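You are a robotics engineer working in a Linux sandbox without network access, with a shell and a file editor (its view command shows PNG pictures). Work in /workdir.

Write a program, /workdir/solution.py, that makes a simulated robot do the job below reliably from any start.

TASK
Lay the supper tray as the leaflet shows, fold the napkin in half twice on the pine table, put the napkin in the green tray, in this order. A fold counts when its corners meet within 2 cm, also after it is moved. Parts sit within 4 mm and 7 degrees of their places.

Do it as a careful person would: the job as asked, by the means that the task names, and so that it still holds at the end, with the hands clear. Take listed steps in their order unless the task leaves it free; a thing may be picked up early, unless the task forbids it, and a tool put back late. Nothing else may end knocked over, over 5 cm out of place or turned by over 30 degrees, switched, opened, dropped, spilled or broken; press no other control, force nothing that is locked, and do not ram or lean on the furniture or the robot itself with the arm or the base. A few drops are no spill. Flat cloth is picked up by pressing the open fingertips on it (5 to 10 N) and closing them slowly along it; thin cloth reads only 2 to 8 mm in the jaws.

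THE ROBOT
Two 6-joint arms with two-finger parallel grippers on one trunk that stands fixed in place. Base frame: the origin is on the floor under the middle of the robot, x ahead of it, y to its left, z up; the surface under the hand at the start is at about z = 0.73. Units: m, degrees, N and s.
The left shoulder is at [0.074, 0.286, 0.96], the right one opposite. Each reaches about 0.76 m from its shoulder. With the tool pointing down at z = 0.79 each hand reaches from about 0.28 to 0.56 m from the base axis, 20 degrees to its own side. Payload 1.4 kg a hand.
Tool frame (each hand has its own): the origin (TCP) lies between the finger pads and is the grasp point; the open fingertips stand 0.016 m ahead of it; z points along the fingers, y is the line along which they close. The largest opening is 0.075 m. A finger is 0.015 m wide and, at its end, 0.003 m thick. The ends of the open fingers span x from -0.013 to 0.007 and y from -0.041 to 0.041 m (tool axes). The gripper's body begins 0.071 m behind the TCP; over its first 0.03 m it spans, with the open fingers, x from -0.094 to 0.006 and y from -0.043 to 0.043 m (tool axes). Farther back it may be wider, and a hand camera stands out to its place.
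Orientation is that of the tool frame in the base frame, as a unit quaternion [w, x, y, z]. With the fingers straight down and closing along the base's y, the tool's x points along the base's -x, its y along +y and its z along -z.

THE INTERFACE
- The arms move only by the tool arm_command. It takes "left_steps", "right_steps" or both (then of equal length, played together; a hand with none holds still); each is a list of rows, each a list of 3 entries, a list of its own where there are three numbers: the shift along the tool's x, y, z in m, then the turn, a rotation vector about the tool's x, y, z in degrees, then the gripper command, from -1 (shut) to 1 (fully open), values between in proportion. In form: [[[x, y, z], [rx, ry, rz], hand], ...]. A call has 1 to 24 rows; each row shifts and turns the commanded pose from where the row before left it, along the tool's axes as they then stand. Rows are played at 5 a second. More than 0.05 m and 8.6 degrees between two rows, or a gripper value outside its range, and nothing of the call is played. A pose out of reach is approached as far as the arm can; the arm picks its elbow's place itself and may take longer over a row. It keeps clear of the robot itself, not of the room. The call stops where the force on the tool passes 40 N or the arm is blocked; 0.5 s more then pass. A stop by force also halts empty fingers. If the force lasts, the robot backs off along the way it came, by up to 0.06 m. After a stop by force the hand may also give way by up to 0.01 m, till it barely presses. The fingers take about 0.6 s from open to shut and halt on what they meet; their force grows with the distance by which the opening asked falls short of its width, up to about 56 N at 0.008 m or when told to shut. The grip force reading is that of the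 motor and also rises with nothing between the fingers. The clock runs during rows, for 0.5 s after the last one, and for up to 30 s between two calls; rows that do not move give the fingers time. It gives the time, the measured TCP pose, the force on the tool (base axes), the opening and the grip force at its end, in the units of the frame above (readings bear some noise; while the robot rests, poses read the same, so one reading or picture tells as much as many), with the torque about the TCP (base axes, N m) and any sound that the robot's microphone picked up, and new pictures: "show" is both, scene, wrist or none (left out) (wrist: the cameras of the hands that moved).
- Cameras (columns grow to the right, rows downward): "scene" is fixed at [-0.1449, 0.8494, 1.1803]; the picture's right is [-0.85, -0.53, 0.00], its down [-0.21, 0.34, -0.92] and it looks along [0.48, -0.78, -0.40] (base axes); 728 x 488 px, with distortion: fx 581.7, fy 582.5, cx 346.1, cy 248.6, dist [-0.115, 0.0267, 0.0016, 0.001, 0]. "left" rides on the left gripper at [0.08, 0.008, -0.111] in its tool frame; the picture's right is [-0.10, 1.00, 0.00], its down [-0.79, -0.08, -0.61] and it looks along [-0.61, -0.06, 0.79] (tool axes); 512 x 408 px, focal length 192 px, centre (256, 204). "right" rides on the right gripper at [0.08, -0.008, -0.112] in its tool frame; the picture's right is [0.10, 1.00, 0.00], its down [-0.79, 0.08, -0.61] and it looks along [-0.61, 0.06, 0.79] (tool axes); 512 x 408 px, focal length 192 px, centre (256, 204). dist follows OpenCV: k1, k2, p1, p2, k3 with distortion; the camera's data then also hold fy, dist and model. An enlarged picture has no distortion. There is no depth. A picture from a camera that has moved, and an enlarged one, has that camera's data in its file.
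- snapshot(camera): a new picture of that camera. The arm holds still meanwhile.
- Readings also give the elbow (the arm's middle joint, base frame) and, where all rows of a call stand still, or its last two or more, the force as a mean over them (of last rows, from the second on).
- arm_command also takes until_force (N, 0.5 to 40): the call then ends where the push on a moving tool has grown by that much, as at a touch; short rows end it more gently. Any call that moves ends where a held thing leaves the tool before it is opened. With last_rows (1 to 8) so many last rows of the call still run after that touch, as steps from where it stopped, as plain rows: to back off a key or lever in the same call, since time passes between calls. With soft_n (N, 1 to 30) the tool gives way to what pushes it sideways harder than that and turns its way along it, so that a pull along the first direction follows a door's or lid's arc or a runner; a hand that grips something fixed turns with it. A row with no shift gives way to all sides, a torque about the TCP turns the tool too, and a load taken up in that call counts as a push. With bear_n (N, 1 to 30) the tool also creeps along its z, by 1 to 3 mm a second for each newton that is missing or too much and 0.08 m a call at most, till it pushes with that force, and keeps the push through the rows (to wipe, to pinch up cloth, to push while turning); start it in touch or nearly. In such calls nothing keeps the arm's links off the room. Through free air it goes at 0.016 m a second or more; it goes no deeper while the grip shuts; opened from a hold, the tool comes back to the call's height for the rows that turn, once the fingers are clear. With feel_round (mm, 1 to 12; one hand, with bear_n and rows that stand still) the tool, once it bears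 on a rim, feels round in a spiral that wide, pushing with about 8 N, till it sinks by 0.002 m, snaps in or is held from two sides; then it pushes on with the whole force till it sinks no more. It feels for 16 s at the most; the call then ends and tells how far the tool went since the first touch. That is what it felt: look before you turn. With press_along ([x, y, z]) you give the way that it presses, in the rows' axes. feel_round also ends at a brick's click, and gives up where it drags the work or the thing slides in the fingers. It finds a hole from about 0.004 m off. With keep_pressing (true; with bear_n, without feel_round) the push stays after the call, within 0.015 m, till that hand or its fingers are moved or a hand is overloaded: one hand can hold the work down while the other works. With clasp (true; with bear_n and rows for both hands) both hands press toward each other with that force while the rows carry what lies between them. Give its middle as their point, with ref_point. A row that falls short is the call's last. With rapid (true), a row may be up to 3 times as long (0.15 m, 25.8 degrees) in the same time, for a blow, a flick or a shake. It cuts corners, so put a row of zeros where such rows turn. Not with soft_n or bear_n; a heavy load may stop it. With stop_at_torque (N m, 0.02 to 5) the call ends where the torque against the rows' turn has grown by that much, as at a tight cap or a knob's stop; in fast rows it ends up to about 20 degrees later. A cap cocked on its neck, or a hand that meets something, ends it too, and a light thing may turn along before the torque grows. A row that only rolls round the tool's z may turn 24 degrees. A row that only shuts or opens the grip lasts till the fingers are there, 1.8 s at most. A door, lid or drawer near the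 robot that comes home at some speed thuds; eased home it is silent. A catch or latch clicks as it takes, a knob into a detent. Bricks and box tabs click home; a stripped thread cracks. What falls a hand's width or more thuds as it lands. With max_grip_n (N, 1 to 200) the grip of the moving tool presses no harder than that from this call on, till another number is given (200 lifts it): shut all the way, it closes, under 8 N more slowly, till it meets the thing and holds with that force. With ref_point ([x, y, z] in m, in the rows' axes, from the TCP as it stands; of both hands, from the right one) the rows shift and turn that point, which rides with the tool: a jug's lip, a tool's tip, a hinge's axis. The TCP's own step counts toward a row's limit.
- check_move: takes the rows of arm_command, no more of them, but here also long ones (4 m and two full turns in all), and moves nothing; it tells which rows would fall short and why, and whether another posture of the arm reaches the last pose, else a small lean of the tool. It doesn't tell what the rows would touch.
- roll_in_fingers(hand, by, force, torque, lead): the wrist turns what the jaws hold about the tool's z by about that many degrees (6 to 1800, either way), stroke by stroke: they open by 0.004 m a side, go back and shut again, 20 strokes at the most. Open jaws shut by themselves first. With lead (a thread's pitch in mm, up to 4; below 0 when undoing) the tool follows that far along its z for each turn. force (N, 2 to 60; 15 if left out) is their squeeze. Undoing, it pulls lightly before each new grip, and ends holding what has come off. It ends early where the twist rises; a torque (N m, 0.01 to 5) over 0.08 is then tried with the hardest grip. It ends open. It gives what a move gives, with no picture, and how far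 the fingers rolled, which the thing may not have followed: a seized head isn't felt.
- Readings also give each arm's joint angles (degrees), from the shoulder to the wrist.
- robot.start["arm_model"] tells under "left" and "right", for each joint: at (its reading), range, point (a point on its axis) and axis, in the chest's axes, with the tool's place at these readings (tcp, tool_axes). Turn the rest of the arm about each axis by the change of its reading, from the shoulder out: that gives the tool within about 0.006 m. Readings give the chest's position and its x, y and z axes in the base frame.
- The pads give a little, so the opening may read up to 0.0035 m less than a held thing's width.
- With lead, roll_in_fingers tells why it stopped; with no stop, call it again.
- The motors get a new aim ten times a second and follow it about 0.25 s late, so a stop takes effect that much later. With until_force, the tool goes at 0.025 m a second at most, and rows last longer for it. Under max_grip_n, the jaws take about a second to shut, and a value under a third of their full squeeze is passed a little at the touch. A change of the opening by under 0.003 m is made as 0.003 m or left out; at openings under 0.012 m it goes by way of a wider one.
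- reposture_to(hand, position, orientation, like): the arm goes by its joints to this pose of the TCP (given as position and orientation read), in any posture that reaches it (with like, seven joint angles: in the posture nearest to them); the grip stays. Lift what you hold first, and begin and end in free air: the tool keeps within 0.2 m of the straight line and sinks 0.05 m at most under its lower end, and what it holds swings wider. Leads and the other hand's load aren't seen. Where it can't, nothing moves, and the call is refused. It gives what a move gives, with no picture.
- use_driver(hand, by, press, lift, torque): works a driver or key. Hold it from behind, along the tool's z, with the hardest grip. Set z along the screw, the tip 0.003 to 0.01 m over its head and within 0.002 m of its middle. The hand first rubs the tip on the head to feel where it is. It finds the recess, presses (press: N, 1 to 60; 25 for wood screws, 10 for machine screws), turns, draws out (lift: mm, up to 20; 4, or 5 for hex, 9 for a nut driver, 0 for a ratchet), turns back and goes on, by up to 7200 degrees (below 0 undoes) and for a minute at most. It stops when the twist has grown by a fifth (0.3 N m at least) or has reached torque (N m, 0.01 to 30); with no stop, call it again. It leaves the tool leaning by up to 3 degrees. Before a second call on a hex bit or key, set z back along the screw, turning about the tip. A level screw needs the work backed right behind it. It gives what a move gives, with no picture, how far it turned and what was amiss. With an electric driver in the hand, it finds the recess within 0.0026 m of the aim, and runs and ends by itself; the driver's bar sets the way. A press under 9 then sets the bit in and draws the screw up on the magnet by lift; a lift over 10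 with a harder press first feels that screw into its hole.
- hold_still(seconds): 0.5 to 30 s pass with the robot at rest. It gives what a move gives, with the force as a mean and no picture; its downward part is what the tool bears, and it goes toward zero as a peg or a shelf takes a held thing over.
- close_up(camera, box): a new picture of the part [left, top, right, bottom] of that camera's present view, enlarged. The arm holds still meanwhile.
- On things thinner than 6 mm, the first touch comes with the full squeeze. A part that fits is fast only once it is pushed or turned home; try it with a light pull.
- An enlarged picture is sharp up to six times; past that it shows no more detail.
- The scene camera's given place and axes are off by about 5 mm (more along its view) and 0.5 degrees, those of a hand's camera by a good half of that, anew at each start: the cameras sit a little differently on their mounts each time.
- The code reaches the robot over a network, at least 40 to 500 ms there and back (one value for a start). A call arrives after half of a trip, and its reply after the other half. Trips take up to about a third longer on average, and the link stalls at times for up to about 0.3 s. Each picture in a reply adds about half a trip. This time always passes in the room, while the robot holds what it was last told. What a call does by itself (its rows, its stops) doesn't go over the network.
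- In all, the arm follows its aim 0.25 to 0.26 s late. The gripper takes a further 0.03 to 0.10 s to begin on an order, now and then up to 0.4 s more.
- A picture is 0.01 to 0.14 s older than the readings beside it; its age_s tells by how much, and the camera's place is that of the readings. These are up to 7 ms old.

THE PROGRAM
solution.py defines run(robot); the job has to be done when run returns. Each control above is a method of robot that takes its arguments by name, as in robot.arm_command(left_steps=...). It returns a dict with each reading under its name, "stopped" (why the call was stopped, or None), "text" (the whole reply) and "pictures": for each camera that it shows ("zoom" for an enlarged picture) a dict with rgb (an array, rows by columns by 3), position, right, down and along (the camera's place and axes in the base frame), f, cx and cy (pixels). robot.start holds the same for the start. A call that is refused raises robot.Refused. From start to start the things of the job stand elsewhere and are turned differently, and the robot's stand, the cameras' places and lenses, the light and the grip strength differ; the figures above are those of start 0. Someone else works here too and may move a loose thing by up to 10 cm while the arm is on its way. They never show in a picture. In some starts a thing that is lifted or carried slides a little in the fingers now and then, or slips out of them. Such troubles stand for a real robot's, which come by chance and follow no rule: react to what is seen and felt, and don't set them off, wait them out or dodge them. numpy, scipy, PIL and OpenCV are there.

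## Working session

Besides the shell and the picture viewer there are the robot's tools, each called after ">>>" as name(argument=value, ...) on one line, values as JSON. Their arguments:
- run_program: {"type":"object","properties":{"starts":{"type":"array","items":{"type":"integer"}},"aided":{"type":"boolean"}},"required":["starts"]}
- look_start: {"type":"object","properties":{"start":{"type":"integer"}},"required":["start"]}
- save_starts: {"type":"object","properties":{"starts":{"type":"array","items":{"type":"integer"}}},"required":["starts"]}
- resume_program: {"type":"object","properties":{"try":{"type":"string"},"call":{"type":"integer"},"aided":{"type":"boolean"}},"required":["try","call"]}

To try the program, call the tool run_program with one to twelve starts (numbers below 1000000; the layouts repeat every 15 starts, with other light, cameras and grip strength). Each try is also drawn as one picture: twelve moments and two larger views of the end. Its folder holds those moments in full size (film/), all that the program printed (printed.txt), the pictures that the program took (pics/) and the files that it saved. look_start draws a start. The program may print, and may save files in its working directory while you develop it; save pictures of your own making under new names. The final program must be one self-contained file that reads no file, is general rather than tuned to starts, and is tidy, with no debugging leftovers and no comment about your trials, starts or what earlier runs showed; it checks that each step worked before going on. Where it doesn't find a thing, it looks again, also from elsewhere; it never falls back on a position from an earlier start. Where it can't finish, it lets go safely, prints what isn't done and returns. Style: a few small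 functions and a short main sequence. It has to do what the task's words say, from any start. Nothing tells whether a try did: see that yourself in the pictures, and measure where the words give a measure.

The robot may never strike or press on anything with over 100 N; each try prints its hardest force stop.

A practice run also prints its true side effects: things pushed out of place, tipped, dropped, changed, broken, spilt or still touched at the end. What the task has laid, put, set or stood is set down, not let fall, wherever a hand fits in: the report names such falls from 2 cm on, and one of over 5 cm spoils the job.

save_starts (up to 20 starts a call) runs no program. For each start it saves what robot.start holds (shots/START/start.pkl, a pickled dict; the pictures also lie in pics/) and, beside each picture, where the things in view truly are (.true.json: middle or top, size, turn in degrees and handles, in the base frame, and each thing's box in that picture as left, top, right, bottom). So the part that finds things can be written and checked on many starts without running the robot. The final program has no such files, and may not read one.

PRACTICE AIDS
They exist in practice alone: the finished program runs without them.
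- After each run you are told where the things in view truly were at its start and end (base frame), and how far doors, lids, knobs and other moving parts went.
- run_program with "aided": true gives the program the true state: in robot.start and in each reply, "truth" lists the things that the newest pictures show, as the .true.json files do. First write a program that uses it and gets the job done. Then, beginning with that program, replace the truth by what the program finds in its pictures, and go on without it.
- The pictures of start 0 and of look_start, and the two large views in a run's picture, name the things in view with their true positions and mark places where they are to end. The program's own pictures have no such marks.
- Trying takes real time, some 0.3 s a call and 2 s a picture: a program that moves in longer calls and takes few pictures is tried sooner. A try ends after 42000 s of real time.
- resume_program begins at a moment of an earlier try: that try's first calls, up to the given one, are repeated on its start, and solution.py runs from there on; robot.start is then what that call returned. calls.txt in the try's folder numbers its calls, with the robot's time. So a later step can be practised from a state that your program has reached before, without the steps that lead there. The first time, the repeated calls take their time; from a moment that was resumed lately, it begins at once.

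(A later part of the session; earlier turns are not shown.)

View /workdir/dev/m1.jpg

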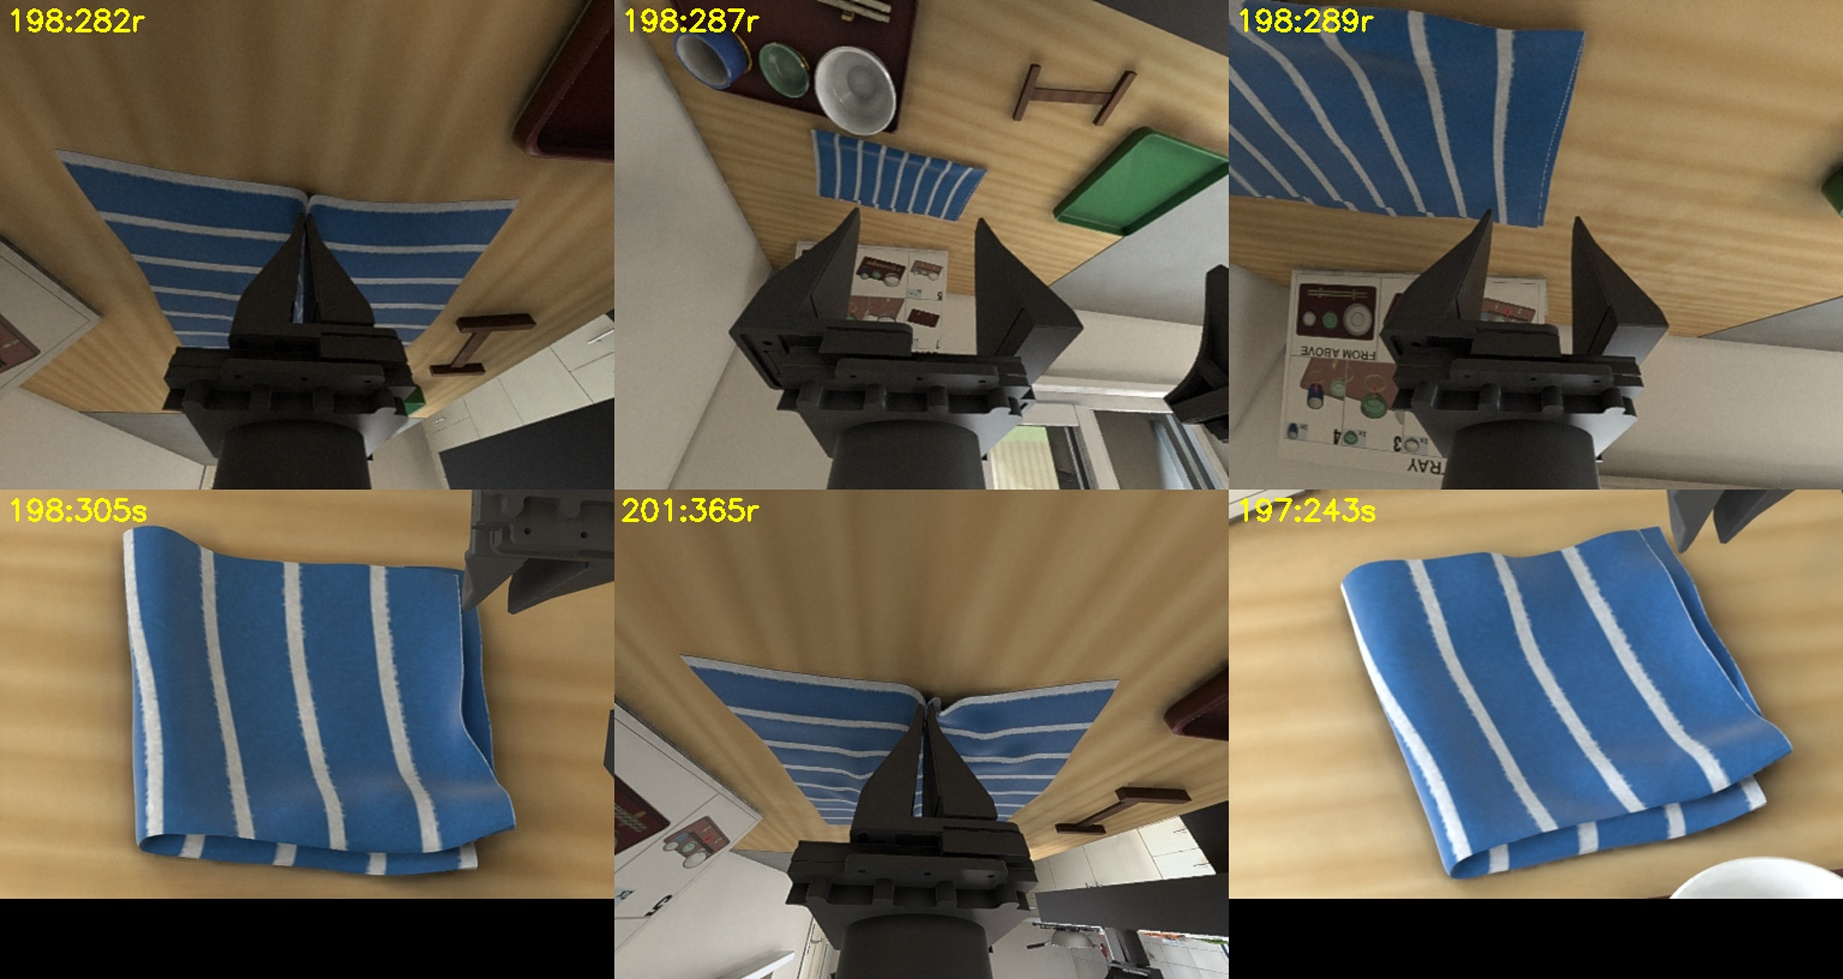

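```bash
cd /workdir && wc -l src/*.py && cat src/a_base.py src/d_moving.py src/h_touch.py
```

```text
  190 src/a_base.py
  143 src/b_models.py
  291 src/c_seeing.py
   98 src/d_moving.py
  107 src/e_survey.py
  189 src/f_finding.py
  159 src/g_laying.py
  104 src/h_touch.py
  151 src/i_napkin.py
  275 src/j_folding.py
   62 src/k_main.py
 1769 total
"""Lay the supper tray, fold the napkin twice and put it in the green tray.

The arms' readings are several degrees off, so each picture of a known thing
also refines a model of each arm's errors. All poses are 4 x 4 matrices in the
base frame, and are true poses unless they are called readings.
"""
import contextlib
import functools
import itertools
from collections import namedtuple

import cv2
import numpy as np
from scipy import ndimage, signal
from scipy.spatial.transform import Rotation

TABLE = 0.73
HANDS = ("left", "right")
WIDE = 0.075    # largest opening of the jaws
TIP = 0.016     # how far the fingertips stand ahead of the TCP
STRETCHED = np.radians(25)    # with less bend in its elbow an arm no longer follows well
AHEAD, LEFT, UP = np.eye(3)


class Failed(Exception):
    """A step of the job could not be done."""


# ---------------------------------------------------------------- geometry

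def unit(v):
    return v / np.maximum(np.linalg.norm(v, axis=-1, keepdims=True), 1e-12)


def turn(rotvec):
    return cv2.Rodrigues(np.array(rotvec, float))[0]


def turn_of(rotation):
    return Rotation.from_matrix(rotation).as_rotvec()


def pose(position=(0, 0, 0), rotation=np.eye(3)):
    result = np.eye(4)
    result[:3, :3], result[:3, 3] = rotation, position
    return result


def flat_pose(x, y, z=TABLE, yaw=0.0):
    return pose((x, y, z), turn(UP * np.radians(yaw)))


def yaw_of(direction):
    return np.degrees(np.arctan2(direction[1], direction[0]))


def level(frame):
    return flat_pose(*frame[:3, 3], yaw_of(frame[:3, 0]))


def lean_of(frame):
    return np.degrees(np.arccos(np.clip(frame[2, 2], -1, 1)))


def apply(frame, points):
    return np.asarray(points) @ frame[:3, :3].T + frame[:3, 3]


def shifted(frame, by):
    return pose(frame[:3, 3] + by, frame[:3, :3])


def difference(a, b):
    """The shift and the turn, in base axes, that lead from pose a to pose b."""
    return np.r_[b[:3, 3] - a[:3, 3], turn_of(b[:3, :3] @ a[:3, :3].T)]


def advanced(frame, by):
    return pose(frame[:3, 3] + by[:3], turn(by[3:]) @ frame[:3, :3])


def pointing(yaw, tilt=0.0, roll=0.0):
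    """Tool axes with the fingers leaning from straight down: by tilt toward yaw, by roll to the left of it."""
    return Rotation.from_euler("ZXY", [yaw, roll, 180 - tilt], degrees=True).as_matrix()


def tips_at(point, rotation):
    return pose(point - TIP * rotation[:, 2], rotation)


def finger_at(point, rotation, side, opening):
    """The tool's pose when the tip of the finger on that side is at the point."""
    return tips_at(point - rotation[:, 1] * np.sign(rotation[:, 1] @ side) * opening / 2, rotation)


def leaned(rotation, toward, degrees):
    return turn(np.cross(toward, UP) * np.radians(degrees)) @ rotation


def circle(radius, count=48):
    angles = np.linspace(0, 2 * np.pi, count, endpoint=False)
    return radius * np.c_[np.cos(angles), np.sin(angles), np.zeros(count)]


class Chain:
    """Kinematics of one arm; joint angles are in radians."""

    def __init__(self, model, chest):
        self.used = [j for j, axis in enumerate(model["axis"]) if any(axis)]
        self.axes = unit(np.array(model["axis"])[self.used])
        self.points = np.array(model["point"])[self.used] + chest
        self.home = np.radians(model["at"])[self.used]
        self.limits = np.radians(model["range"])[self.used]
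        self.tool = pose(model["tcp"] + chest, turn(turn_of(np.transpose(model["tool_axes"]))))

    def forward(self, joints):
        """The tool's pose and its Jacobian."""
        frame, axes, points = np.eye(4), [], []
        for axis, point, angle in zip(self.axes, self.points, joints - self.home):
            axes.append(frame[:3, :3] @ axis)
            points.append(apply(frame, point))
            rotation = turn(axis * angle)
            frame = frame @ pose(point - rotation @ point, rotation)
        frame = frame @ self.tool
        return frame, np.c_[np.cross(axes, frame[:3, 3] - points), axes].T

    def inverse(self, target, joints):
        """Joint angles that come nearest to the target, and the distance left over."""
        for _ in range(25):
            frame, jacobian = self.forward(joints)
            error = difference(frame, target)
            if np.abs(error).max() < 2e-5:
                break
            step = jacobian.T @ np.linalg.solve(jacobian @ jacobian.T + 1e-5 * np.eye(6), error)
            joints = joints + step * min(1.0, 0.5 / np.abs(step).max())
            joints[2] = max(joints[2], STRETCHED - 0.15)
        return joints, np.linalg.norm(error)


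class Estimate:
    """A Kalman filter over named groups of unknowns."""

    def __init__(self):
        self.mean, self.cov, self.slots = np.zeros(0), np.zeros((0, 0)), {}

    def reset(self, name, mean, sigma):
        if name not in self.slots:
            self.slots[name] = len(self.mean) + np.arange(len(sigma))
            self.mean = np.pad(self.mean, (0, len(sigma)))
            self.cov = np.pad(self.cov, (0, len(sigma)))
        self.fade(name, 0.0, sigma)
        self.mean[self.slots[name]] = mean

    def fade(self, name, kept, sigma):
        """Keep only a share of a group, and add new uncertainty to it."""
        slot = self.slots[name]
        self.mean[slot] *= kept
        self.cov[slot] *= kept
        self.cov[:, slot] *= kept
        self.cov[slot, slot] += np.square(sigma)

    def get(self, name, mean=None):
        return (self.mean if mean is None else mean)[self.slots[name]]

    def put(self, name, frame, sigma):
        self.reset(name, np.r_[frame[:3, 3], turn_of(frame[:3, :3])], sigma)

    def where(self, name, mean=None):
        values = self.get(name, mean)
        return pose(values[:3], turn(values[3:]))

    def solve(self, residuals, names, mean, outlier):
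        """A robust Gauss-Newton step from mean; the result is not yet taken over."""
        errors = residuals(mean)
        jacobian = np.zeros((len(errors), len(mean)))
        for i in np.concatenate([self.slots[name] for name in names]):
            nudged = mean.copy()
            nudged[i] += 1e-6
            jacobian[:, i] = (residuals(nudged) - errors) / 1e-6
        prior, step = np.linalg.inv(self.cov), np.zeros(len(mean))
        for scale in outlier * np.array([4, 2, 1, 1, 1]):
            weighted = jacobian.T / (1 + ((errors + jacobian @ step) / scale) ** 2) ** 2
            cov = np.linalg.inv(prior + weighted @ jacobian)
            step = cov @ (prior @ (self.mean - mean) - weighted @ errors)
        return mean + step, (cov + cov.T) / 2

    def update(self, residuals, names, outlier):
        self.mean, self.cov = self.solve(residuals, names, self.mean, outlier)


# ---------------------------------------------------------------- moving

PLAY = np.radians(0.45)    # how far a joint at rest may lag behind its command


def row(begin, end, opening):
    step = np.linalg.inv(begin) @ end
    return [step[:3, 3].tolist(), np.degrees(turn_of(step[:3, :3])).tolist(),
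            float(np.clip(2 * opening / WIDE - 1, -1, 1))]


def allowed(arm, path, opening):
    """Whether the arm can pass through these poses, with a little to spare toward the robot's body."""
    if min(map(arm.room, path)) < 1:
        return False
    readings = [arm.aim] + [arm.reading_for(shifted(target, (-0.005, 0, 0))) for target in path]
    steps = [row(a, b, opening) for a, b in zip(readings, readings[1:])]
    return "fall short" not in arm.robot.check_move(**{arm.hand + "_steps": steps})["text"]


def play(rows, show="none", **options):
    """Send each arm's rows of (reading, opening); the reply to the last call."""
    count = max(map(len, rows.values()))
    for first in range(0, count, 24):
        steps = {}
        for arm, own in rows.items():
            for reading, arm.asked in own[first:first + 24]:
                reading = arm.drawn_in(reading)
                steps.setdefault(arm.hand + "_steps", []).append(row(arm.aim, reading, arm.asked))
                arm.aim = reading
        reply = arm.robot.arm_command(**steps, show=show if first + 24 >= count else "none", **options)
        reply["stopped"] = reply["stopped"] or next((key for key in reply if "out of reach" in key), None)
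        for arm in rows:
            arm.read(reply)
            jacobian = arm.chain.forward(arm.joints)[1]
            lag = np.clip(np.linalg.pinv(jacobian) @ difference(arm.reading, arm.aim), -PLAY, PLAY)
            if reply["stopped"]:
                arm.aim, arm.load = arm.reading, 0.0
            elif not arm.load:
                arm.aim = advanced(arm.reading, jacobian @ lag)
        if reply["stopped"]:
            break
    return reply


def move(paths, step=0.03, opening=None, **options):
    """Lead each arm through its poses, the arms in step with each other; the opening is for the last leg."""
    rows, stations = {arm: [(arm.aim, None)] for arm in paths}, list(zip(*paths.values()))
    for targets in stations:
        if min(arm.room(target) for arm, target in zip(paths, targets)) < 0:
            raise Failed("a pose is out of reach")
        legs = {arm: (rows[arm][-1][0], difference(rows[arm][-1][0], arm.reading_for(target)))
                for arm, target in zip(paths, targets)}
        count = 1 + int(max(max(np.linalg.norm(way[:3]) / step, np.linalg.norm(way[3:]) / 0.14)
                            for _, way in legs.values()))
        for arm, (begin, way) in legs.items():
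            jaws = opening if opening is not None and targets is stations[-1] else arm.asked
            rows[arm] += [(advanced(begin, way * (i + 1) / count), jaws) for i in range(count)]
    settling = 3 if "show" in options else 0    # a picture is older than its readings
    reply = play({arm: own[1:] + settling * own[-1:] for arm, own in rows.items()}, **options)
    if reply["stopped"] and "until_force" not in options:
        raise Failed(f"a move was stopped: {reply['stopped']}")
    return reply


def grip(arms, opening, count=1, **options):
    return play({arm: [(arm.aim, value) for value in np.linspace(arm.asked, opening, count + 1)[1:]]
                 for arm in arms}, **options)


def holding(arm):
    return arm.asked < 0.001 < arm.opening


def steer(targets):
    """A short move, reckoned from where the hands have got to, which makes up for the joints' friction."""
    errors = {arm: difference(arm.tool(), target) for arm, target in targets.items()}
    count = 1 + int(max(np.linalg.norm(error * [1, 1, 1, 0.1, 0.1, 0.1]) for error in errors.values()) / 0.007)
    reply = play({arm: [(advanced(arm.aim, error * (i + 1) / count), arm.asked) for i in range(count)]
                  for arm, error in errors.items()})
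    TRACE("steer", *[np.round(difference(t, a.tool())[:3] * 1e3, 1) for a, t in targets.items()])  # DEV
    if reply["stopped"]:
        raise Failed(f"a move was stopped: {reply['stopped']}")


def glance(arm, around=None):
    """A new picture from this hand: all of its view, or enlarged to just hold the points."""
    if around is None:
        return View(arm, arm.robot.snapshot(camera=arm.hand)["pictures"][arm.hand])
    lens = arm.robot.start["pictures"][arm.hand]
    size = np.array(lens["rgb"].shape[1::-1])
    local = apply(np.linalg.inv(arm.tool() @ arm.camera_in_tool()), around)
    pixels = lens["f"] * local[:, :2] / np.maximum(local[:, 2:], 1e-3) + [lens["cx"], lens["cy"]]
    low = np.clip(pixels.min(axis=0), 0, size - 64)
    box = np.r_[low, np.clip(pixels.max(axis=0), low + 64, size)]
    return View(arm, arm.robot.close_up(camera=arm.hand, box=[int(v) for v in box])["pictures"]["zoom"])


# ---------------------------------------------------------------- touching the cloth

STIFFNESS = np.array([80, 80, 80, 11, 10, 10])    # of the joints, in N m for each radian


def tip(arm):
    return apply(arm.tool(), (0, 0, TIP))


def bearing(arm, target, force, torque=0.0):
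    """The command under which the fingertips, held up at this pose, press straight down with that force."""
    joints = arm.joints_for(target)[0]
    jacobian = arm.chain.forward(joints + arm.estimate.get(arm.hand)[:6])[1]
    torques = jacobian.T @ np.r_[-force * UP, torque + np.cross(TIP * target[:3, 2], -force * UP)]
    return arm.chain.forward(joints + torques / STIFFNESS)[0]


def stroke(plans, **options):
    """Lead each arm through its rows of (pose, opening, downward force)."""
    if min(arm.room(target) for arm, plan in plans.items() for target, _, _ in plan) < 0:
        raise Failed("a pose is out of reach")
    for arm, plan in plans.items():
        arm.load = max(arm.load, *(force for _, _, force in plan))
    reply = play({arm: [(bearing(arm, target, force), opening) for target, opening, force in plan]
                  for arm, plan in plans.items()}, **options)
    if reply["stopped"]:
        raise Failed(f"a stroke was stopped: {reply['stopped']}")
    for arm, plan in plans.items():
        arm.load = plan[-1][2]
    return reply


def feel_height(arm, height):
    """Take in that the fingertips rest this high above the table."""
    def residuals(mean):
        return (apply(arm.tool(mean=mean), (0, 0, TIP))[2:] - TABLE - height) / 0.0006
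    arm.estimate.update(residuals, [arm.hand, arm.slack], 12)


def ease_of(arm, target, opening):
    """1 where the joints and the hand's body have room to spare at this pose, 0 or less where they have none."""
    hand = hand_points(opening)
    body = apply(target, hand[hand[:, 2] < -0.03])
    gap = min(clearance(arm.estimate, body), box_gaps(arm.estimate, body, BOXES).min(), body[:, 2].min() - TABLE)
    return min(arm.room(target) / 22, gap / 0.01, 1)


def easiest(arm, choices, opening):
    """Of these choices of fingertip points and tool axes, the first that is reached about as easily as any."""
    merits = []
    for points, axes in choices:
        merits.append(min(ease_of(arm, tips_at(point, axes), opening) for point in points))
        if merits[-1] == 1:
            break
    TRACE("reaching", arm.hand, i := int(np.argmax(np.array(merits) >= 0.75 * max(merits))), round(merits[i], 2))  # DEV
    if max(merits) < 0.1:
        raise Failed("the napkin is out of reach")
    return next(choice for choice, merit in zip(choices, merits) if merit >= 0.75 * max(merits))


def reaching(arm, points, choices, opening):
    """Which of these tool axes suit all the points."""
    return easiest(arm, [(points, axes) for axes in choices], opening)[1]


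def hover(targets, opening):
    """Bring the hands above these poses; what each sees from there."""
    roomy = all(arm.room(shifted(target, 0.07 * UP)) > 0 for arm, target in targets.items())
    reply = move({arm: [shifted(target, height * UP) for height in [0.07] * roomy + [HOVER]]
                  for arm, target in targets.items()}, opening=opening, show="wrist")
    return {arm: look(arm, reply) for arm in targets}


def press(targets, force):
    """Set the fingertips down at these poses and let them bear on the table."""
    move({arm: [shifted(target, 0.022 * UP)] for arm, target in targets.items()}, step=0.02, max_grip_n=200)
    stages = list(zip((0.012, 0.005, 0, 0, 0, 0), np.array([0, 0, 0, 1, 2, 3]) * force / 3))
    stroke({arm: [(shifted(target, height * UP), arm.asked, load) for height, load in stages]
            for arm, target in targets.items()})
    TRACE("drift", "press", targets)  # DEV


def ease_off(targets, *heights):
    """Take the load off the fingertips, which press at these poses, and raise them."""
    TRACE("drift", "ease", targets)  # DEV
    stroke({arm: [(target, arm.asked, arm.load / 2)]
            + [(shifted(target, height * UP), arm.asked, 0) for height in (0, *heights)]
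            for arm, target in targets.items()})


def shut(arms, height, **options):
    """Shut the jaws on the gathered cloth, with the fingertips clear of the table so that they draw no more in."""
    if max(abs(tip(arm)[2] - TABLE - height) for arm in arms) > 0.0015:
        steer({arm: shifted(arm.tool(), (TABLE + height - tip(arm)[2]) * UP) for arm in arms})
    reply = grip(arms, 0.0, 3, **options)
    TRACE("HELD", [round(a.opening * 1e3, 1) for a in arms], [float(round((tip(a)[2] - TABLE) * 1e3, 1)) for a in arms])  # DEV
    return reply


def check_held(arms):
    if min(arm.opening for arm in arms) < 0.0004:
        raise Failed("the napkin is not in the fingers")
```

```bash
cd /workdir && cat src/i_napkin.py src/j_folding.py src/k_main.py
```

```text
# ---------------------------------------------------------------- spreading the napkin

# The napkin's corners in its own frame: far left, near left, near right, far right.
SQUARE = np.pad(rectangle(1, 1), ((0, 0), (0, 1)))


def cloth_points(masks, frame):
    """The points that the napkin covers, in a frame that lies on it or near it."""
    blue = ndimage.binary_opening(masks["cloth"])
    patches = ndimage.label(ndimage.binary_dilation(blue, iterations=5))[0]
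    nearness = np.exp(-np.sum((GRID[blue] - frame[:2, 3]) ** 2, axis=1) / 0.25 ** 2) * (masks["blue"][blue] + 0.25)
    if nearness.sum() < 100:
        raise Failed("the napkin is not in sight")
    weights = np.bincount(patches[blue], nearness)
    blue &= (weights > 0.3 * weights.max())[patches]
    striped = ndimage.binary_dilation(blue, np.ones((1, 9))) & (masks["cloth"] | masks["white"])
    return (GRID[striped] - frame[:2, 3]) @ frame[:2, :2]


def expect_napkin(arms, near):
    arms[0].estimate.reset("napkin", near, [0.1] * 3)


def find_napkin(arms):
    """The napkin's corners, and which of them lie clear of other things."""
    estimate, masks, corners = arms[0].estimate, overview(arms), []
    near = flat_pose(*estimate.get("napkin")[:2])
    near = near @ flat_pose(0, 0, 0, (cv2.minAreaRect(np.float32(cloth_points(masks, near)))[2] + 45) % 90 - 45)
    points = np.pad(cloth_points(masks, near), ((0, 0), (0, 1)))
    for way in SQUARE:
        around = points[np.linalg.norm(points - points[np.argmax(points @ way)], axis=1) < 0.025]
        corners.append(way * ((way * around).max(axis=0) + 0.0015))    # blur rounds the corner off
    corners = apply(near, corners)
    clear = box_gaps(estimate, corners + 0.01 * UP, ["green tray", "stand"]) > 0.003
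    TRACE("corners", corners, clear)  # DEV
    return corners, clear


def frame_of(corners, model, weights=(1, 1, 1, 1)):
    """The level frame in which the model's corners come nearest to these."""
    middles = [np.average(points, axis=0, weights=weights) for points in (corners, model)]
    seen, own = ((points - middle) @ (1, 1j, 0) for points, middle in zip((corners, model), middles))
    return flat_pose(*middles[0], np.angle(np.sum(weights * seen * own.conj()), deg=True)) @ pose(-middles[1])


def free_place(estimate, half, gaps, wish, strain):
    """The frame near the wish where a rectangle keeps these gaps with least strain; how much it beats the wish."""
    def cost(middles, yaw):
        total = 0.002 * np.sum((middles - wish[:2, 3]) ** 2, axis=1) + strain(middles, yaw)
        for name in gaps.keys() & estimate.slots.keys():
            other = estimate.where(name)
            axes = np.c_[flat_pose(0, 0, 0, yaw)[:2, :2], other[:2, :2]]
            apart = np.abs((middles - other[:2, 3]) @ axes) - np.abs(axes.T @ axes) @ np.r_[half, BOXES[name].half]
            total += np.maximum(gaps[name] - apart.max(axis=1), 0) ** 2 + 9 * np.minimum(apart.max(axis=1), 0) ** 2
        return np.sqrt(total.min()), *middles[total.argmin()], yaw

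    nearby = GRID[np.abs(GRID - wish[:2, 3]).max(axis=2) < 0.15]
    least, x, y, yaw = min(cost(nearby, yaw) for yaw in range(-20, 26))
    return flat_pose(x, y, TABLE, yaw), cost(wish[None, :2, 3], yaw_of(wish[:3, 0]))[0] - least


def pull(ways):
    """Press each hand's fingertips on the cloth and draw it along one of that hand's ways, from begin to end."""
    starts, shifts, force = {}, {}, 5
    for arm, own in ways.items():
        choices = [([begin, end, begin + HOVER * UP, end + HOVER * UP],
                    pointing(yaw_of(end - arm.chain.points[0]) + arm.side * aside, tilt))
                   for begin, end in own for aside in (0, 30) for tilt in (15, 5, 25, 35, 45)]
        (begin, end, *_), axes = easiest(arm, choices, 0.014)
        # The soft joints trail by some millimetres.
        starts[arm], shifts[arm] = tips_at(begin + CLOTH * UP, axes), end - begin + 0.007 * unit(end - begin)
    shares = np.linspace(0, 1, 3 + int(max(map(np.linalg.norm, shifts.values())) / 0.008))[1:]
    hover(starts, 0.014)
    press(starts, force)
    # Going ahead before going aside clears the tray's corner.
    stroke({arm: [(shifted(starts[arm], shift * share ** np.array([0.8, 1.5, 1])), arm.asked, force)
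                  for share in shares] for arm, shift in shifts.items()})
    ease_off({arm: shifted(starts[arm], shift) for arm, shift in shifts.items()}, 0.008, 0.025, HOVER)


def stretch(arms, corners, place, pair):
    """Draw a left and a right corner of the napkin to where they belong when it lies flat in this place."""
    ways = {}
    for arm, i in zip(arms, pair):
        shift = apply(place, SQUARE[i] * NAPKIN / 2) - corners[i]
        spots = [corners[i] - place[:3, :3] @ (SQUARE[i] * (inset, 0.028, 0)) for inset in (0.028, 0.05, 0.075, 0.11)]
        ways[arm] = [(spot, spot + share * shift) for share in (1, 0.6) for spot in spots]
    pull(ways)


def slide(arms, frame, place):
    """Draw the flat napkin from one place to the other."""
    ahead = (place - frame)[0, 3] > -0.005
    pull({arm: [(apply(frame, (x, y, 0)), apply(place, (x, y, 0)))
                for x in ((0.06, 0.09, 0.03, 0) if ahead else (-0.04, 0)) for y in sides]
          for arm, sides in zip(arms, ((0.09, 0.06), (-0.13,)))})


def free_corner(arm, corner):
    """Free a corner that is caught in the green tray's wall: pinch it, and lever the fingers against the rim."""
    foot, force = pose(corner, arm.estimate.where("green tray")[:3, :3]), 10
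    pinch = {arm: foot @ tips_at(np.array([0.012, -0.04, CLOTH]), pointing(0, 10))}
    hover(pinch, 0.05)
    press(pinch, force)
    rub(pinch, 0.022)
    grip([arm], 0.0)
    TRACE("tips", arm)  # DEV
    for torque in (0.5, 0.7, 0.7, 0.7, 0.8, 1, 1.3, 1.6):
        lean = -np.degrees(np.arcsin(arm.tool()[:3, 2] @ foot[:3, 1]))
        TRACE("NOTE lever", torque, round(lean, 1), arm.opening, np.round(apply(np.linalg.inv(foot), tip(arm)) * 1e3))  # DEV
        target = foot @ tips_at(np.array([0.012, -0.025, CLOTH]), leaned(pointing(0, 10), -LEFT, lean + 3))
        levering = bearing(arm, target, force, -torque * foot[:3, 0])
        if lean > 30 or play({arm: [(levering, 0.0)] * 2}, rapid=True)["stopped"]:
            break
        TRACE("caught")  # DEV
    arm.aim, arm.load = arm.reading, 0.0
    move({arm: [shifted(arm.tool(), 0.005 * UP)]})
    grip([arm], 0.016)
    move({arm: [shifted(pinch[arm], (0, -0.01, HOVER))]})
    TRACE("tips", arm)  # DEV
    TRACE("caught")  # DEV


def spread_napkin(arms, rucked=False):
    """Draw the napkin flat and clear of the other things; its frame."""
    def strain(middles, yaw):
        return (0.0009 * yaw) ** 2 + 0.2 * np.maximum(middles[:, 0] - 0.56, 0) ** 2

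    estimate, model, corners = arms[0].estimate, SQUARE * NAPKIN / 2, np.zeros((4, 3))
    gaps = {"green tray": 0.018, "tray": 0.002, "stand": 0.014, "leaflet": 0.012}
    for pulls in range(8):
        before, (corners, clear) = corners, find_napkin(arms)
        frame = frame_of(corners, model, clear + 0.05)
        place, gain = free_place(estimate, model[0, :2], gaps, frame, strain)
        unmoved = np.linalg.norm(corners - before, axis=1) < 0.006
        caught = unmoved & (box_gaps(estimate, corners, ["green tray"]) < 0.003)
        slack, *pair = max((clear[i] * clear[j] * (np.linalg.norm(model[i] - model[j])
                                                   - np.linalg.norm(corners[i] - corners[j])), i, j)
                           for i, j in itertools.product((0, 1), (2, 3)))
        TRACE("NOTE spread", np.round(difference(frame, place)[[0, 1, 5]] * [1e3, 1e3, 57.3]), "gain", round(gain * 1e3), "slack", round(slack * 1e3), pair, "caught" * int(caught.any()))  # DEV
        if caught.any():
            free_corner(arms[0], corners[caught][0])
        elif slack > 0.013 + 0.002 * pulls or (rucked and not pulls):
            stretch(arms, corners, place, pair)
        elif gain > 0.01 + 0.001 * pulls:
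            slide(arms, frame, place)
        else:
            return frame
    raise Failed("the napkin does not come to lie flat and free")


# ---------------------------------------------------------------- folding the napkin

def extent(values):
    if len(values) < 10:
        raise Failed("the napkin's edge is not in sight")
    return np.quantile(values, (0.002, 0.998))


def ends_of(view, frame, height=0.0):
    """Where the napkin begins and ends along this frame's y axis."""
    x, y = cloth_points(from_above(view, TABLE + height), frame).T
    TRACE("NOTE ends", np.round(extent(y[np.abs(x) < 0.02]) * 1e3))  # DEV
    return extent(y[np.abs(x) < 0.02])


def side_of(view, frame):
    """Of the napkin's side at this frame's origin: where it begins and ends along x, and where it lies along y."""
    x, y = cloth_points(from_above(view), frame).T
    outward = y * view.arm.side
    near, far = extent(x[(outward < -0.02) & (outward > -0.06)])
    TRACE("side", view.arm.hand, round(near * 1e3), round(far * 1e3))  # DEV
    return near, far, view.arm.side * extent(outward[np.abs(x) < 0.03])[1]


def pinch_fold_line(arms, frame):
    """Pinch up a ridge across the napkin's middle, one hand at each side; the hands' axes."""
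    wide, narrow, force, inset, ridge = 0.053, 0.022, 9, 0.016, 0.021
    sides = {arm: frame @ pose((0, arm.side * NAPKIN / 2, 0)) for arm in arms}
    spots = {arm: apply(side, (0, -arm.side * inset, CLOTH)) for arm, side in sides.items()}
    axes = {arm: reaching(arm, [spot, spot + HOVER * UP],
                          [frame[:3, :3] @ pointing(-arm.side * yaw, tilt)
                           for yaw in (90, 82, 74) for tilt in range(5, 36, 5)], wide) for arm, spot in spots.items()}
    targets, rucked = {}, {}
    for arm, view in hover({arm: tips_at(spots[arm], axes[arm]) for arm in arms}, wide).items():
        near, far, edge = side_of(view, sides[arm])
        if abs(edge) > 0.025 or abs(near + far) > 0.06:
            spread_napkin(arms, True)
            raise Failed("the napkin's side is not where it was seen")
        targets[arm] = tips_at(apply(sides[arm], ((near + far) / 2 + 0.0015, edge - arm.side * inset, CLOTH)), axes[arm])
        if not -0.012 < far - near - NAPKIN < 0.016:
            rucked[arm] = targets[arm]
    if rucked:
        smooth(rucked)
        spread_napkin(arms, True)
        raise Failed("the napkin does not lie flat under the hands")
    press(targets, force)
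    for arm in arms:
        feel_height(arm, CLOTH)
    rub(targets, narrow)
    TRACE("napkin", "gathered")  # DEV
    ease_off(targets, 0.005, 0.011)
    reply = shut(arms, 0.009, show="wrist")
    TRACE("napkin", "pinched")  # DEV
    beyond = [side_of(look(arm, reply), pose(tip(arm) + arm.side * inset * frame[:3, 1], frame[:3, :3]))[1]
              for arm in arms]
    if np.abs(NAPKIN / 2 - ridge - np.array(beyond)).max() > 0.008 or not all(0.0004 < a.opening < 0.004 for a in arms):
        smooth(targets)
        raise Failed("the fingers do not hold the napkin's middle line")
    return {arm: frame[:3, :3].T @ axes[arm] for arm in arms}


def rub(targets, opening):
    """Slowly close or open the fingers while they press at these poses."""
    stroke({arm: [(target, width, arm.load) for width in np.linspace(arm.asked, opening, 7)[1:]]
            for arm, target in targets.items()})


def smooth(targets):
    """Draw a ridge flat by opening the fingers while they press on either side of it."""
    grip(list(targets), 0.032)
    press(targets, 9)
    rub(targets, WIDE)
    TRACE("napkin", "smoothed")  # DEV
    ease_off(targets, 0.01, 0.03, HOVER)


def place_for_strip(arm):
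    """Where the napkin is to lie after its first fold: beyond the tray, its left end in easy reach of this arm."""
    def strain(middles, yaw):
        wrist = middles + (apply(flat_pose(0, 0, 0, yaw), (-0.085, 0.14, 0)) - arm.chain.points[0])[:2]
        too_far = np.maximum(np.linalg.norm(wrist, axis=1) - 0.455, 0)
        return (0.0004 * yaw) ** 2 + 0.015 * (middles[:, 1] - wish[1, 3]) ** 2 + 0.013 * too_far ** 2

    gaps = {"green tray": 0.05, "tray": 0.022, "stand": 0.025, "leaflet": 0.005}
    wish = flat_pose(arm.estimate.get("tray")[0] + 0.22, -0.125)
    return free_place(arm.estimate, (0.1, NAPKIN / 2), gaps, wish, strain)[0]


def fold_across(arms):
    """The first fold: lift the napkin by its middle line and lay it down with both halves trailing."""
    estimate, frame, place = arms[0].estimate, spread_napkin(arms), place_for_strip(arms[1])
    TRACE("NOTE strip", np.round(place[:2, 3] - [estimate.get("tray")[0], 0], 3), round(yaw_of(place[:3, 0])))  # DEV
    axes = pinch_fold_line(arms, frame)
    half = np.linalg.norm(tip(arms[0]) - tip(arms[1])) / 2 + 0.001
    hem = apply(place, np.linspace((0.1, -half, 0.005), (0.1, half, 0.005), 9))
    run = np.clip(min(box_gaps(estimate, hem + 0.05 * UP, ["leaflet"]).min() - 0.045,
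                      0.66 - np.linalg.norm((hem[0] - arms[1].chain.points[0])[:2])), 0, 0.04)
    TRACE("NOTE strip", "run", round(run * 1e3))  # DEV

    def station(arm, base, x, height, lean):
        point = apply(base, (x, arm.side * half, height))
        leans = sorted(range(0, 61, 5), key=lambda other: abs(other - lean))
        return tips_at(point, reaching(arm, [point], [base[:3, :3] @ leaned(axes[arm], AHEAD, a) for a in leans], 0))

    move({arm: [shifted(arm.tool(), 0.04 * UP), station(arm, frame, 0, 0.175, 10),
                station(arm, place, 0.1 + run, 0.17, 40)] for arm in arms}, step=0.02)
    check_held(arms)
    way = [(0.09 + run, 0.15, 40), (0.0, 0.10, 40), (-0.062, 0.03, 25), (-0.09, 0.012, 25)]
    move({arm: [station(arm, place, *stop) for stop in way] for arm in arms}, step=0.02)
    check_held(arms)
    move({arm: [shifted(arm.tool(), (-0.002, 0, 0.004))] for arm in arms}, opening=0.016)
    move({arm: [shifted(arm.tool(), by) for by in ((-0.006, 0, 0.025), (0, 0, 0.075))] for arm in arms}, step=0.015)
    expect_napkin(arms, place[:3, 3])


def scoop_end(arm, end):
    """Gather both layers at this frame's origin: one finger holds them down, the other sweeps in from the table."""
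    wide, narrow, force, depth = 0.052, 0.022, 6, 0.044
    axes = reaching(arm, [apply(end, (0, -0.02, height)) for height in (0, HOVER)],
                    [end[:3, :3] @ pointing(0, tilt) for tilt in range(20, 36, 2)], wide)

    def sweep(opening):
        rolled = leaned(axes, -end[:3, 1], np.degrees(step / opening))
        return finger_at(apply(end, (0, -depth, 2 * CLOTH)), rolled, -end[:3, 1], opening)

    # A thin hold means that the cloth slid away under the inner finger, so that finger is then set lower.
    for step, thinnest in ((0.002, 0.00205), (0.001, 0.0018), (0.0014, 0.0014)):
        end = end @ pose(ends_of(hover({arm: sweep(wide)}, wide)[arm], end)[1] * LEFT)
        press({arm: sweep(wide)}, force)
        feel_height(arm, CLOTH)
        TRACE("tips", arm)  # DEV
        stroke({arm: [(sweep(opening), opening, force) for opening in np.linspace(wide, narrow, 8)[1:]]})
        ease_off({arm: advanced(arm.tool(), 0.3 * difference(arm.tool(), sweep(narrow)))}, 0.004, 0.008)
        TRACE("tips", arm)  # DEV
        shut([arm], 0.007)
        TRACE("tips", arm)  # DEV
        TRACE("picture0", arm)  # DEV
        TRACE("napkin", "scooped")  # DEV
        if thinnest < arm.opening < 0.004:
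            return axes
        grip([arm], narrow, 2)
        move({arm: [shifted(arm.tool(), HOVER * UP)]}, step=0.012)
    raise Failed("the fingers do not hold the two layers neatly")


def find_folded(arms, shares, within):
    """The frame of the napkin, which should be folded to these shares of its depth and width."""
    corners, model = find_napkin(arms)[0], SQUARE * (*shares, 0) * NAPKIN / 2
    frame = frame_of(corners, model)
    if np.linalg.norm(corners - apply(frame, model), axis=1).max() > within:
        raise Failed("the napkin's corners do not meet")
    return frame


def fold_along(arms):
    """The second fold: roll the strip's left end over to its right end, low above the cloth, and stroke it out."""
    left, right = arms
    strip = find_folded(arms, (0.48, 1), 0.02)
    TRACE("napkin", "FOLD1")  # DEV
    move({left: [lookout(0.3, 0.2, 1.02, -10, 15)]})
    axes = scoop_end(right, strip @ pose((0, NAPKIN / 2, 0)))
    end = strip @ pose((0.007, -NAPKIN / 2, 0))
    last = reaching(right, [apply(end, (0, y, 0.01)) for y in (-0.02, 0.04)],
                    [end[:3, :3] @ pointing(0, tilt) for tilt in (20, 25, 30, 15)], 0.016)

    def station(y, height):
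        point, share = apply(end, (0, y, height)), np.interp(y, (0.12, 0.25), (1, 0))
        return tips_at(point, reaching(right, [point], [turn(share * turn_of(last @ axes.T)) @ axes], 0))

    way = [(0.277, 0.032), (0.242, 0.045), (0.12, 0.045), (0.08, 0.045)]
    for stops in (way, way[-1:], way[-1:]):
        reply = move({right: [station(*stop) for stop in stops]}, step=0.012, show="wrist")
        check_held([right])
        slid = ends_of(look(right, reply), end)[0]
        end = end @ pose(slid * LEFT)
        if slid > -0.012:
            break
    move({right: [station(0.0455, 0.045), station(0.0335, 0.018)]}, step=0.012)
    TRACE("napkin", "down")  # DEV
    move({right: [station(0.0315, 0.013)]}, step=0.006, opening=0.016)
    move({right: [station(-0.0225, 0.011), station(-0.0225, 0.05), station(0.02, 0.10)]}, step=0.012)
    TRACE("scene", apply(end, (0, 0.08, 0)), 0.14)  # DEV
    expect_napkin(arms, apply(end, (0, NAPKIN / 4, 0)))


def crease(arm, edge):
    """Press the fold at this frame's origin flat, so that it can't roll when it is gripped."""
    def target(x):
        point = apply(edge, (x, -0.02, 4 * CLOTH))
        choices = [edge[:3, :3] @ pointing(0, tilt) for tilt in (10, 15, 20, 25, 30, 35, 5)]
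        return {arm: tips_at(point, reaching(arm, [point, point + HOVER * UP], choices, 0.014))}

    edge = edge @ pose(ends_of(hover(target(0), 0.014)[arm], edge, 0.008)[1] * LEFT)
    for x in (0.04, -0.04, 0):
        move({arm: [shifted(target(x)[arm], 0.04 * UP)]})
        press(target(x), 8)
        TRACE("tips", arm)  # DEV
        ease_off(target(x), 0.01, 0.025, 0.04)
    TRACE("tips", arm)  # DEV


def take_by_fold(arm, edge):
    """Slide one finger under the fold at this frame's origin and shut the other on it; the hand's tilt."""
    wide, depth, lift, outward = 0.04, 0.019, 0.027, edge[:3, 1]
    axes = reaching(arm, [apply(edge, (0, y, z)) for y, z in ((-0.03, 0.02), (0, 0.02), (0, 0.02 + HOVER))],
                    [edge[:3, :3] @ leaned(pointing(0, tilt), -LEFT, lean)
                     for lean in (58, 52, 45) for tilt in range(5, 41, 5)], wide)

    def below(y, height=0.002, opening=wide, flatter=0):
        return finger_at(apply(edge, (0, y, height)), leaned(axes, -outward, flatter), outward, opening)

    more = next((more for more in (8, 4) if ease_of(arm, below(-0.008, lift, 0, more), 0) > 0.7), 0)
    TRACE("NOTE more", more)  # DEV
    fold = ends_of(hover({arm: below(0.012)}, wide)[arm], edge, 0.008)[1]
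    if abs(fold) > 0.025:
        raise Failed("the fold is not where it was seen")
    press({arm: below(fold + 0.01)}, 2.5)
    edge = shifted(edge, (arm.tool() - below(0))[2, 3] * UP)
    stroke({arm: [(below(fold + y), wide, 0.3) for y in np.linspace(0.01, -depth - 0.003, 6)]})
    TRACE("drift", "under", {arm: below(fold - depth)})  # DEV
    TRACE("tips", arm)  # DEV
    # The better the jaws are in line with the cloth, the less they roll its outer layer round the fold.
    lifting = [(below(fold - depth, height, wide, more * share), wide, 0) for height, share in ((0.008, 0.5), (0.014, 1))]
    stroke({arm: lifting + [(below(fold - depth, lift - 0.3 * opening, opening, more), opening, 0)
                            for opening in np.linspace(wide, 0, 7)[1:]]})
    TRACE("drift", "shut", {arm: below(fold - depth, lift, 0, more)})  # DEV
    TRACE("tips", arm)  # DEV
    TRACE("HELD", round(arm.opening * 1e3, 1))  # DEV
    TRACE("napkin", "held")  # DEV
    check_held([arm])
    return np.degrees(np.arcsin(edge[:3, 0] @ axes[:, 2]))


def draw_into_tray(arm, tilt):
    """Draw the napkin over the green tray's rim, its open end trailing, and lay it down inside."""
    green = arm.estimate.where("green tray")

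    def station(y, height, lean):
        for ahead, back, raised in itertools.product((0, 0.01, 0.025), range(0, 41, 8), (0, 12, 24)):
            axes = green[:3, :3] @ leaned(pointing(0, tilt - back), -LEFT, lean - raised)
            target = tips_at(apply(green, (ahead, y, height)), axes)
            if ease_of(arm, target, 0.016) > 0.6 and allowed(arm, [shifted(target, -0.005 * AHEAD)], arm.asked):
                TRACE("station", ahead, back, raised)  # DEV
                return target
        raise Failed("the green tray is out of reach")

    move({arm: [shifted(arm.tool(), (0, 0.02, 0.03))]}, step=0.012)
    for stop in [(-0.17, 0.075, 42), (-0.07, 0.065, 42), (0, 0.055, 42), (0.066, 0.04, 30), (0.07, 0.025, 25)]:
        move({arm: [station(*stop)]}, step=0.016)
        check_held([arm])
    TRACE("scene", tip(arm) - (0, 0.06, 0.02), 0.17)  # DEV
    TRACE("napkin", "carried")  # DEV
    grip([arm], 0.016, 2)
    for stop in [(0.1, 0.07, 25), (0.08, 0.13, 12)]:
        move({arm: [station(*stop)]}, step=0.02)


def put_away(arms):
    """Crease the napkin's last fold, take it there and put it in the green tray."""
    left, right = arms
    edge = find_folded(arms, (0.48, 0.51), 0.027) @ pose(NAPKIN / 4 * LEFT)
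    TRACE("napkin", "FOLD2")  # DEV
    crease(right, edge)
    TRACE("napkin", "creased")  # DEV
    move({right: [shifted(right.tool(), (-0.035, 0, 0.065)), lookout(0.33, -0.33, 0.95, 20, 5)]})
    TRACE("scene", edge[:3, 3], 0.12)  # DEV
    draw_into_tray(left, take_by_fold(left, edge))
    inside = np.abs(cloth_points(overview(arms), left.estimate.where("green tray"))).max(axis=1) < GREEN_HALF + 0.01
    TRACE("NOTE inside", round(inside.mean(), 3), len(inside))  # DEV
    TRACE("scene", left.estimate.get("green tray")[:3], 0.14)  # DEV
    TRACE("napkin", "TRAY")  # DEV
    if inside.mean() < 0.95:
        raise Failed("the napkin is not inside the green tray")


# ---------------------------------------------------------------- the job

def leave_cloth(arms):
    """Open the fingers and raise the hands that are near the table."""
    low = [arm for arm in arms if tip(arm)[2] < CLEAR]
    for arm in low:
        arm.aim, arm.load = arm.reading, 0.0
    if low:
        play({arm: [(shifted(arm.aim, height * UP), max(arm.asked, 0.02)) for height in (0.003, 0.006, 0.02, 0.04, 0.06)]
              for arm in low})


def attempt(step, arms):
    """Do a step with the napkin, and try again if it fails."""
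    for tries_left in reversed(range(6)):
        try:
            return step(arms)
        except Failed as trouble:
            leave_cloth(arms)
            if not tries_left:
                raise
            print(f"Trying again: {trouble}")


def lay_tray(arms):
    left, right = arms
    move({left: [lookout(0.33, 0.4, 0.93, 0)]})
    search(right, list(VESSELS))
    for name in VESSELS:
        lay(right, name, seen=True)
    travel(right, shifted(right.tool(), HOVER * UP), WIDE)
    expect_napkin(arms, sum(left.estimate.get(name)[:3] for name in TRAYS) / 2 + 0.12 * AHEAD)
    attempt(spread_napkin, arms)    # it may cover a chopstick
    move({left: [shifted(left.tool(), 0.05 * LEFT), lookout(0.33, 0.4, 0.93, 0)]})
    for name in STICKS:
        lay(right, name)
    for _ in range(3):
        square_sticks(right)
        wrong = misplaced(right)
        for name, seen in wrong.items():
            lay(right, name, seen)
        TRACE("final", right)  # DEV
        if not wrong:
            break


def run(robot):
    estimate = Estimate()
    arms = [Arm(robot, hand, estimate) for hand in HANDS]
    TRACE("arms", arms)  # DEV
    undone = ["laying the tray", "the first fold", "the second fold", "putting the napkin in the green tray"]
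    try:
        survey(arms)
        lay_tray(arms)
        for step in (fold_across, fold_along, put_away):
            undone.pop(0)
            attempt(step, arms)
    except (Failed, robot.Refused) as trouble:
        print(f"Not done: {', '.join(undone)} ({trouble})")
        for arm in arms:
            with contextlib.suppress(robot.Refused):
                let_go(arm)
```

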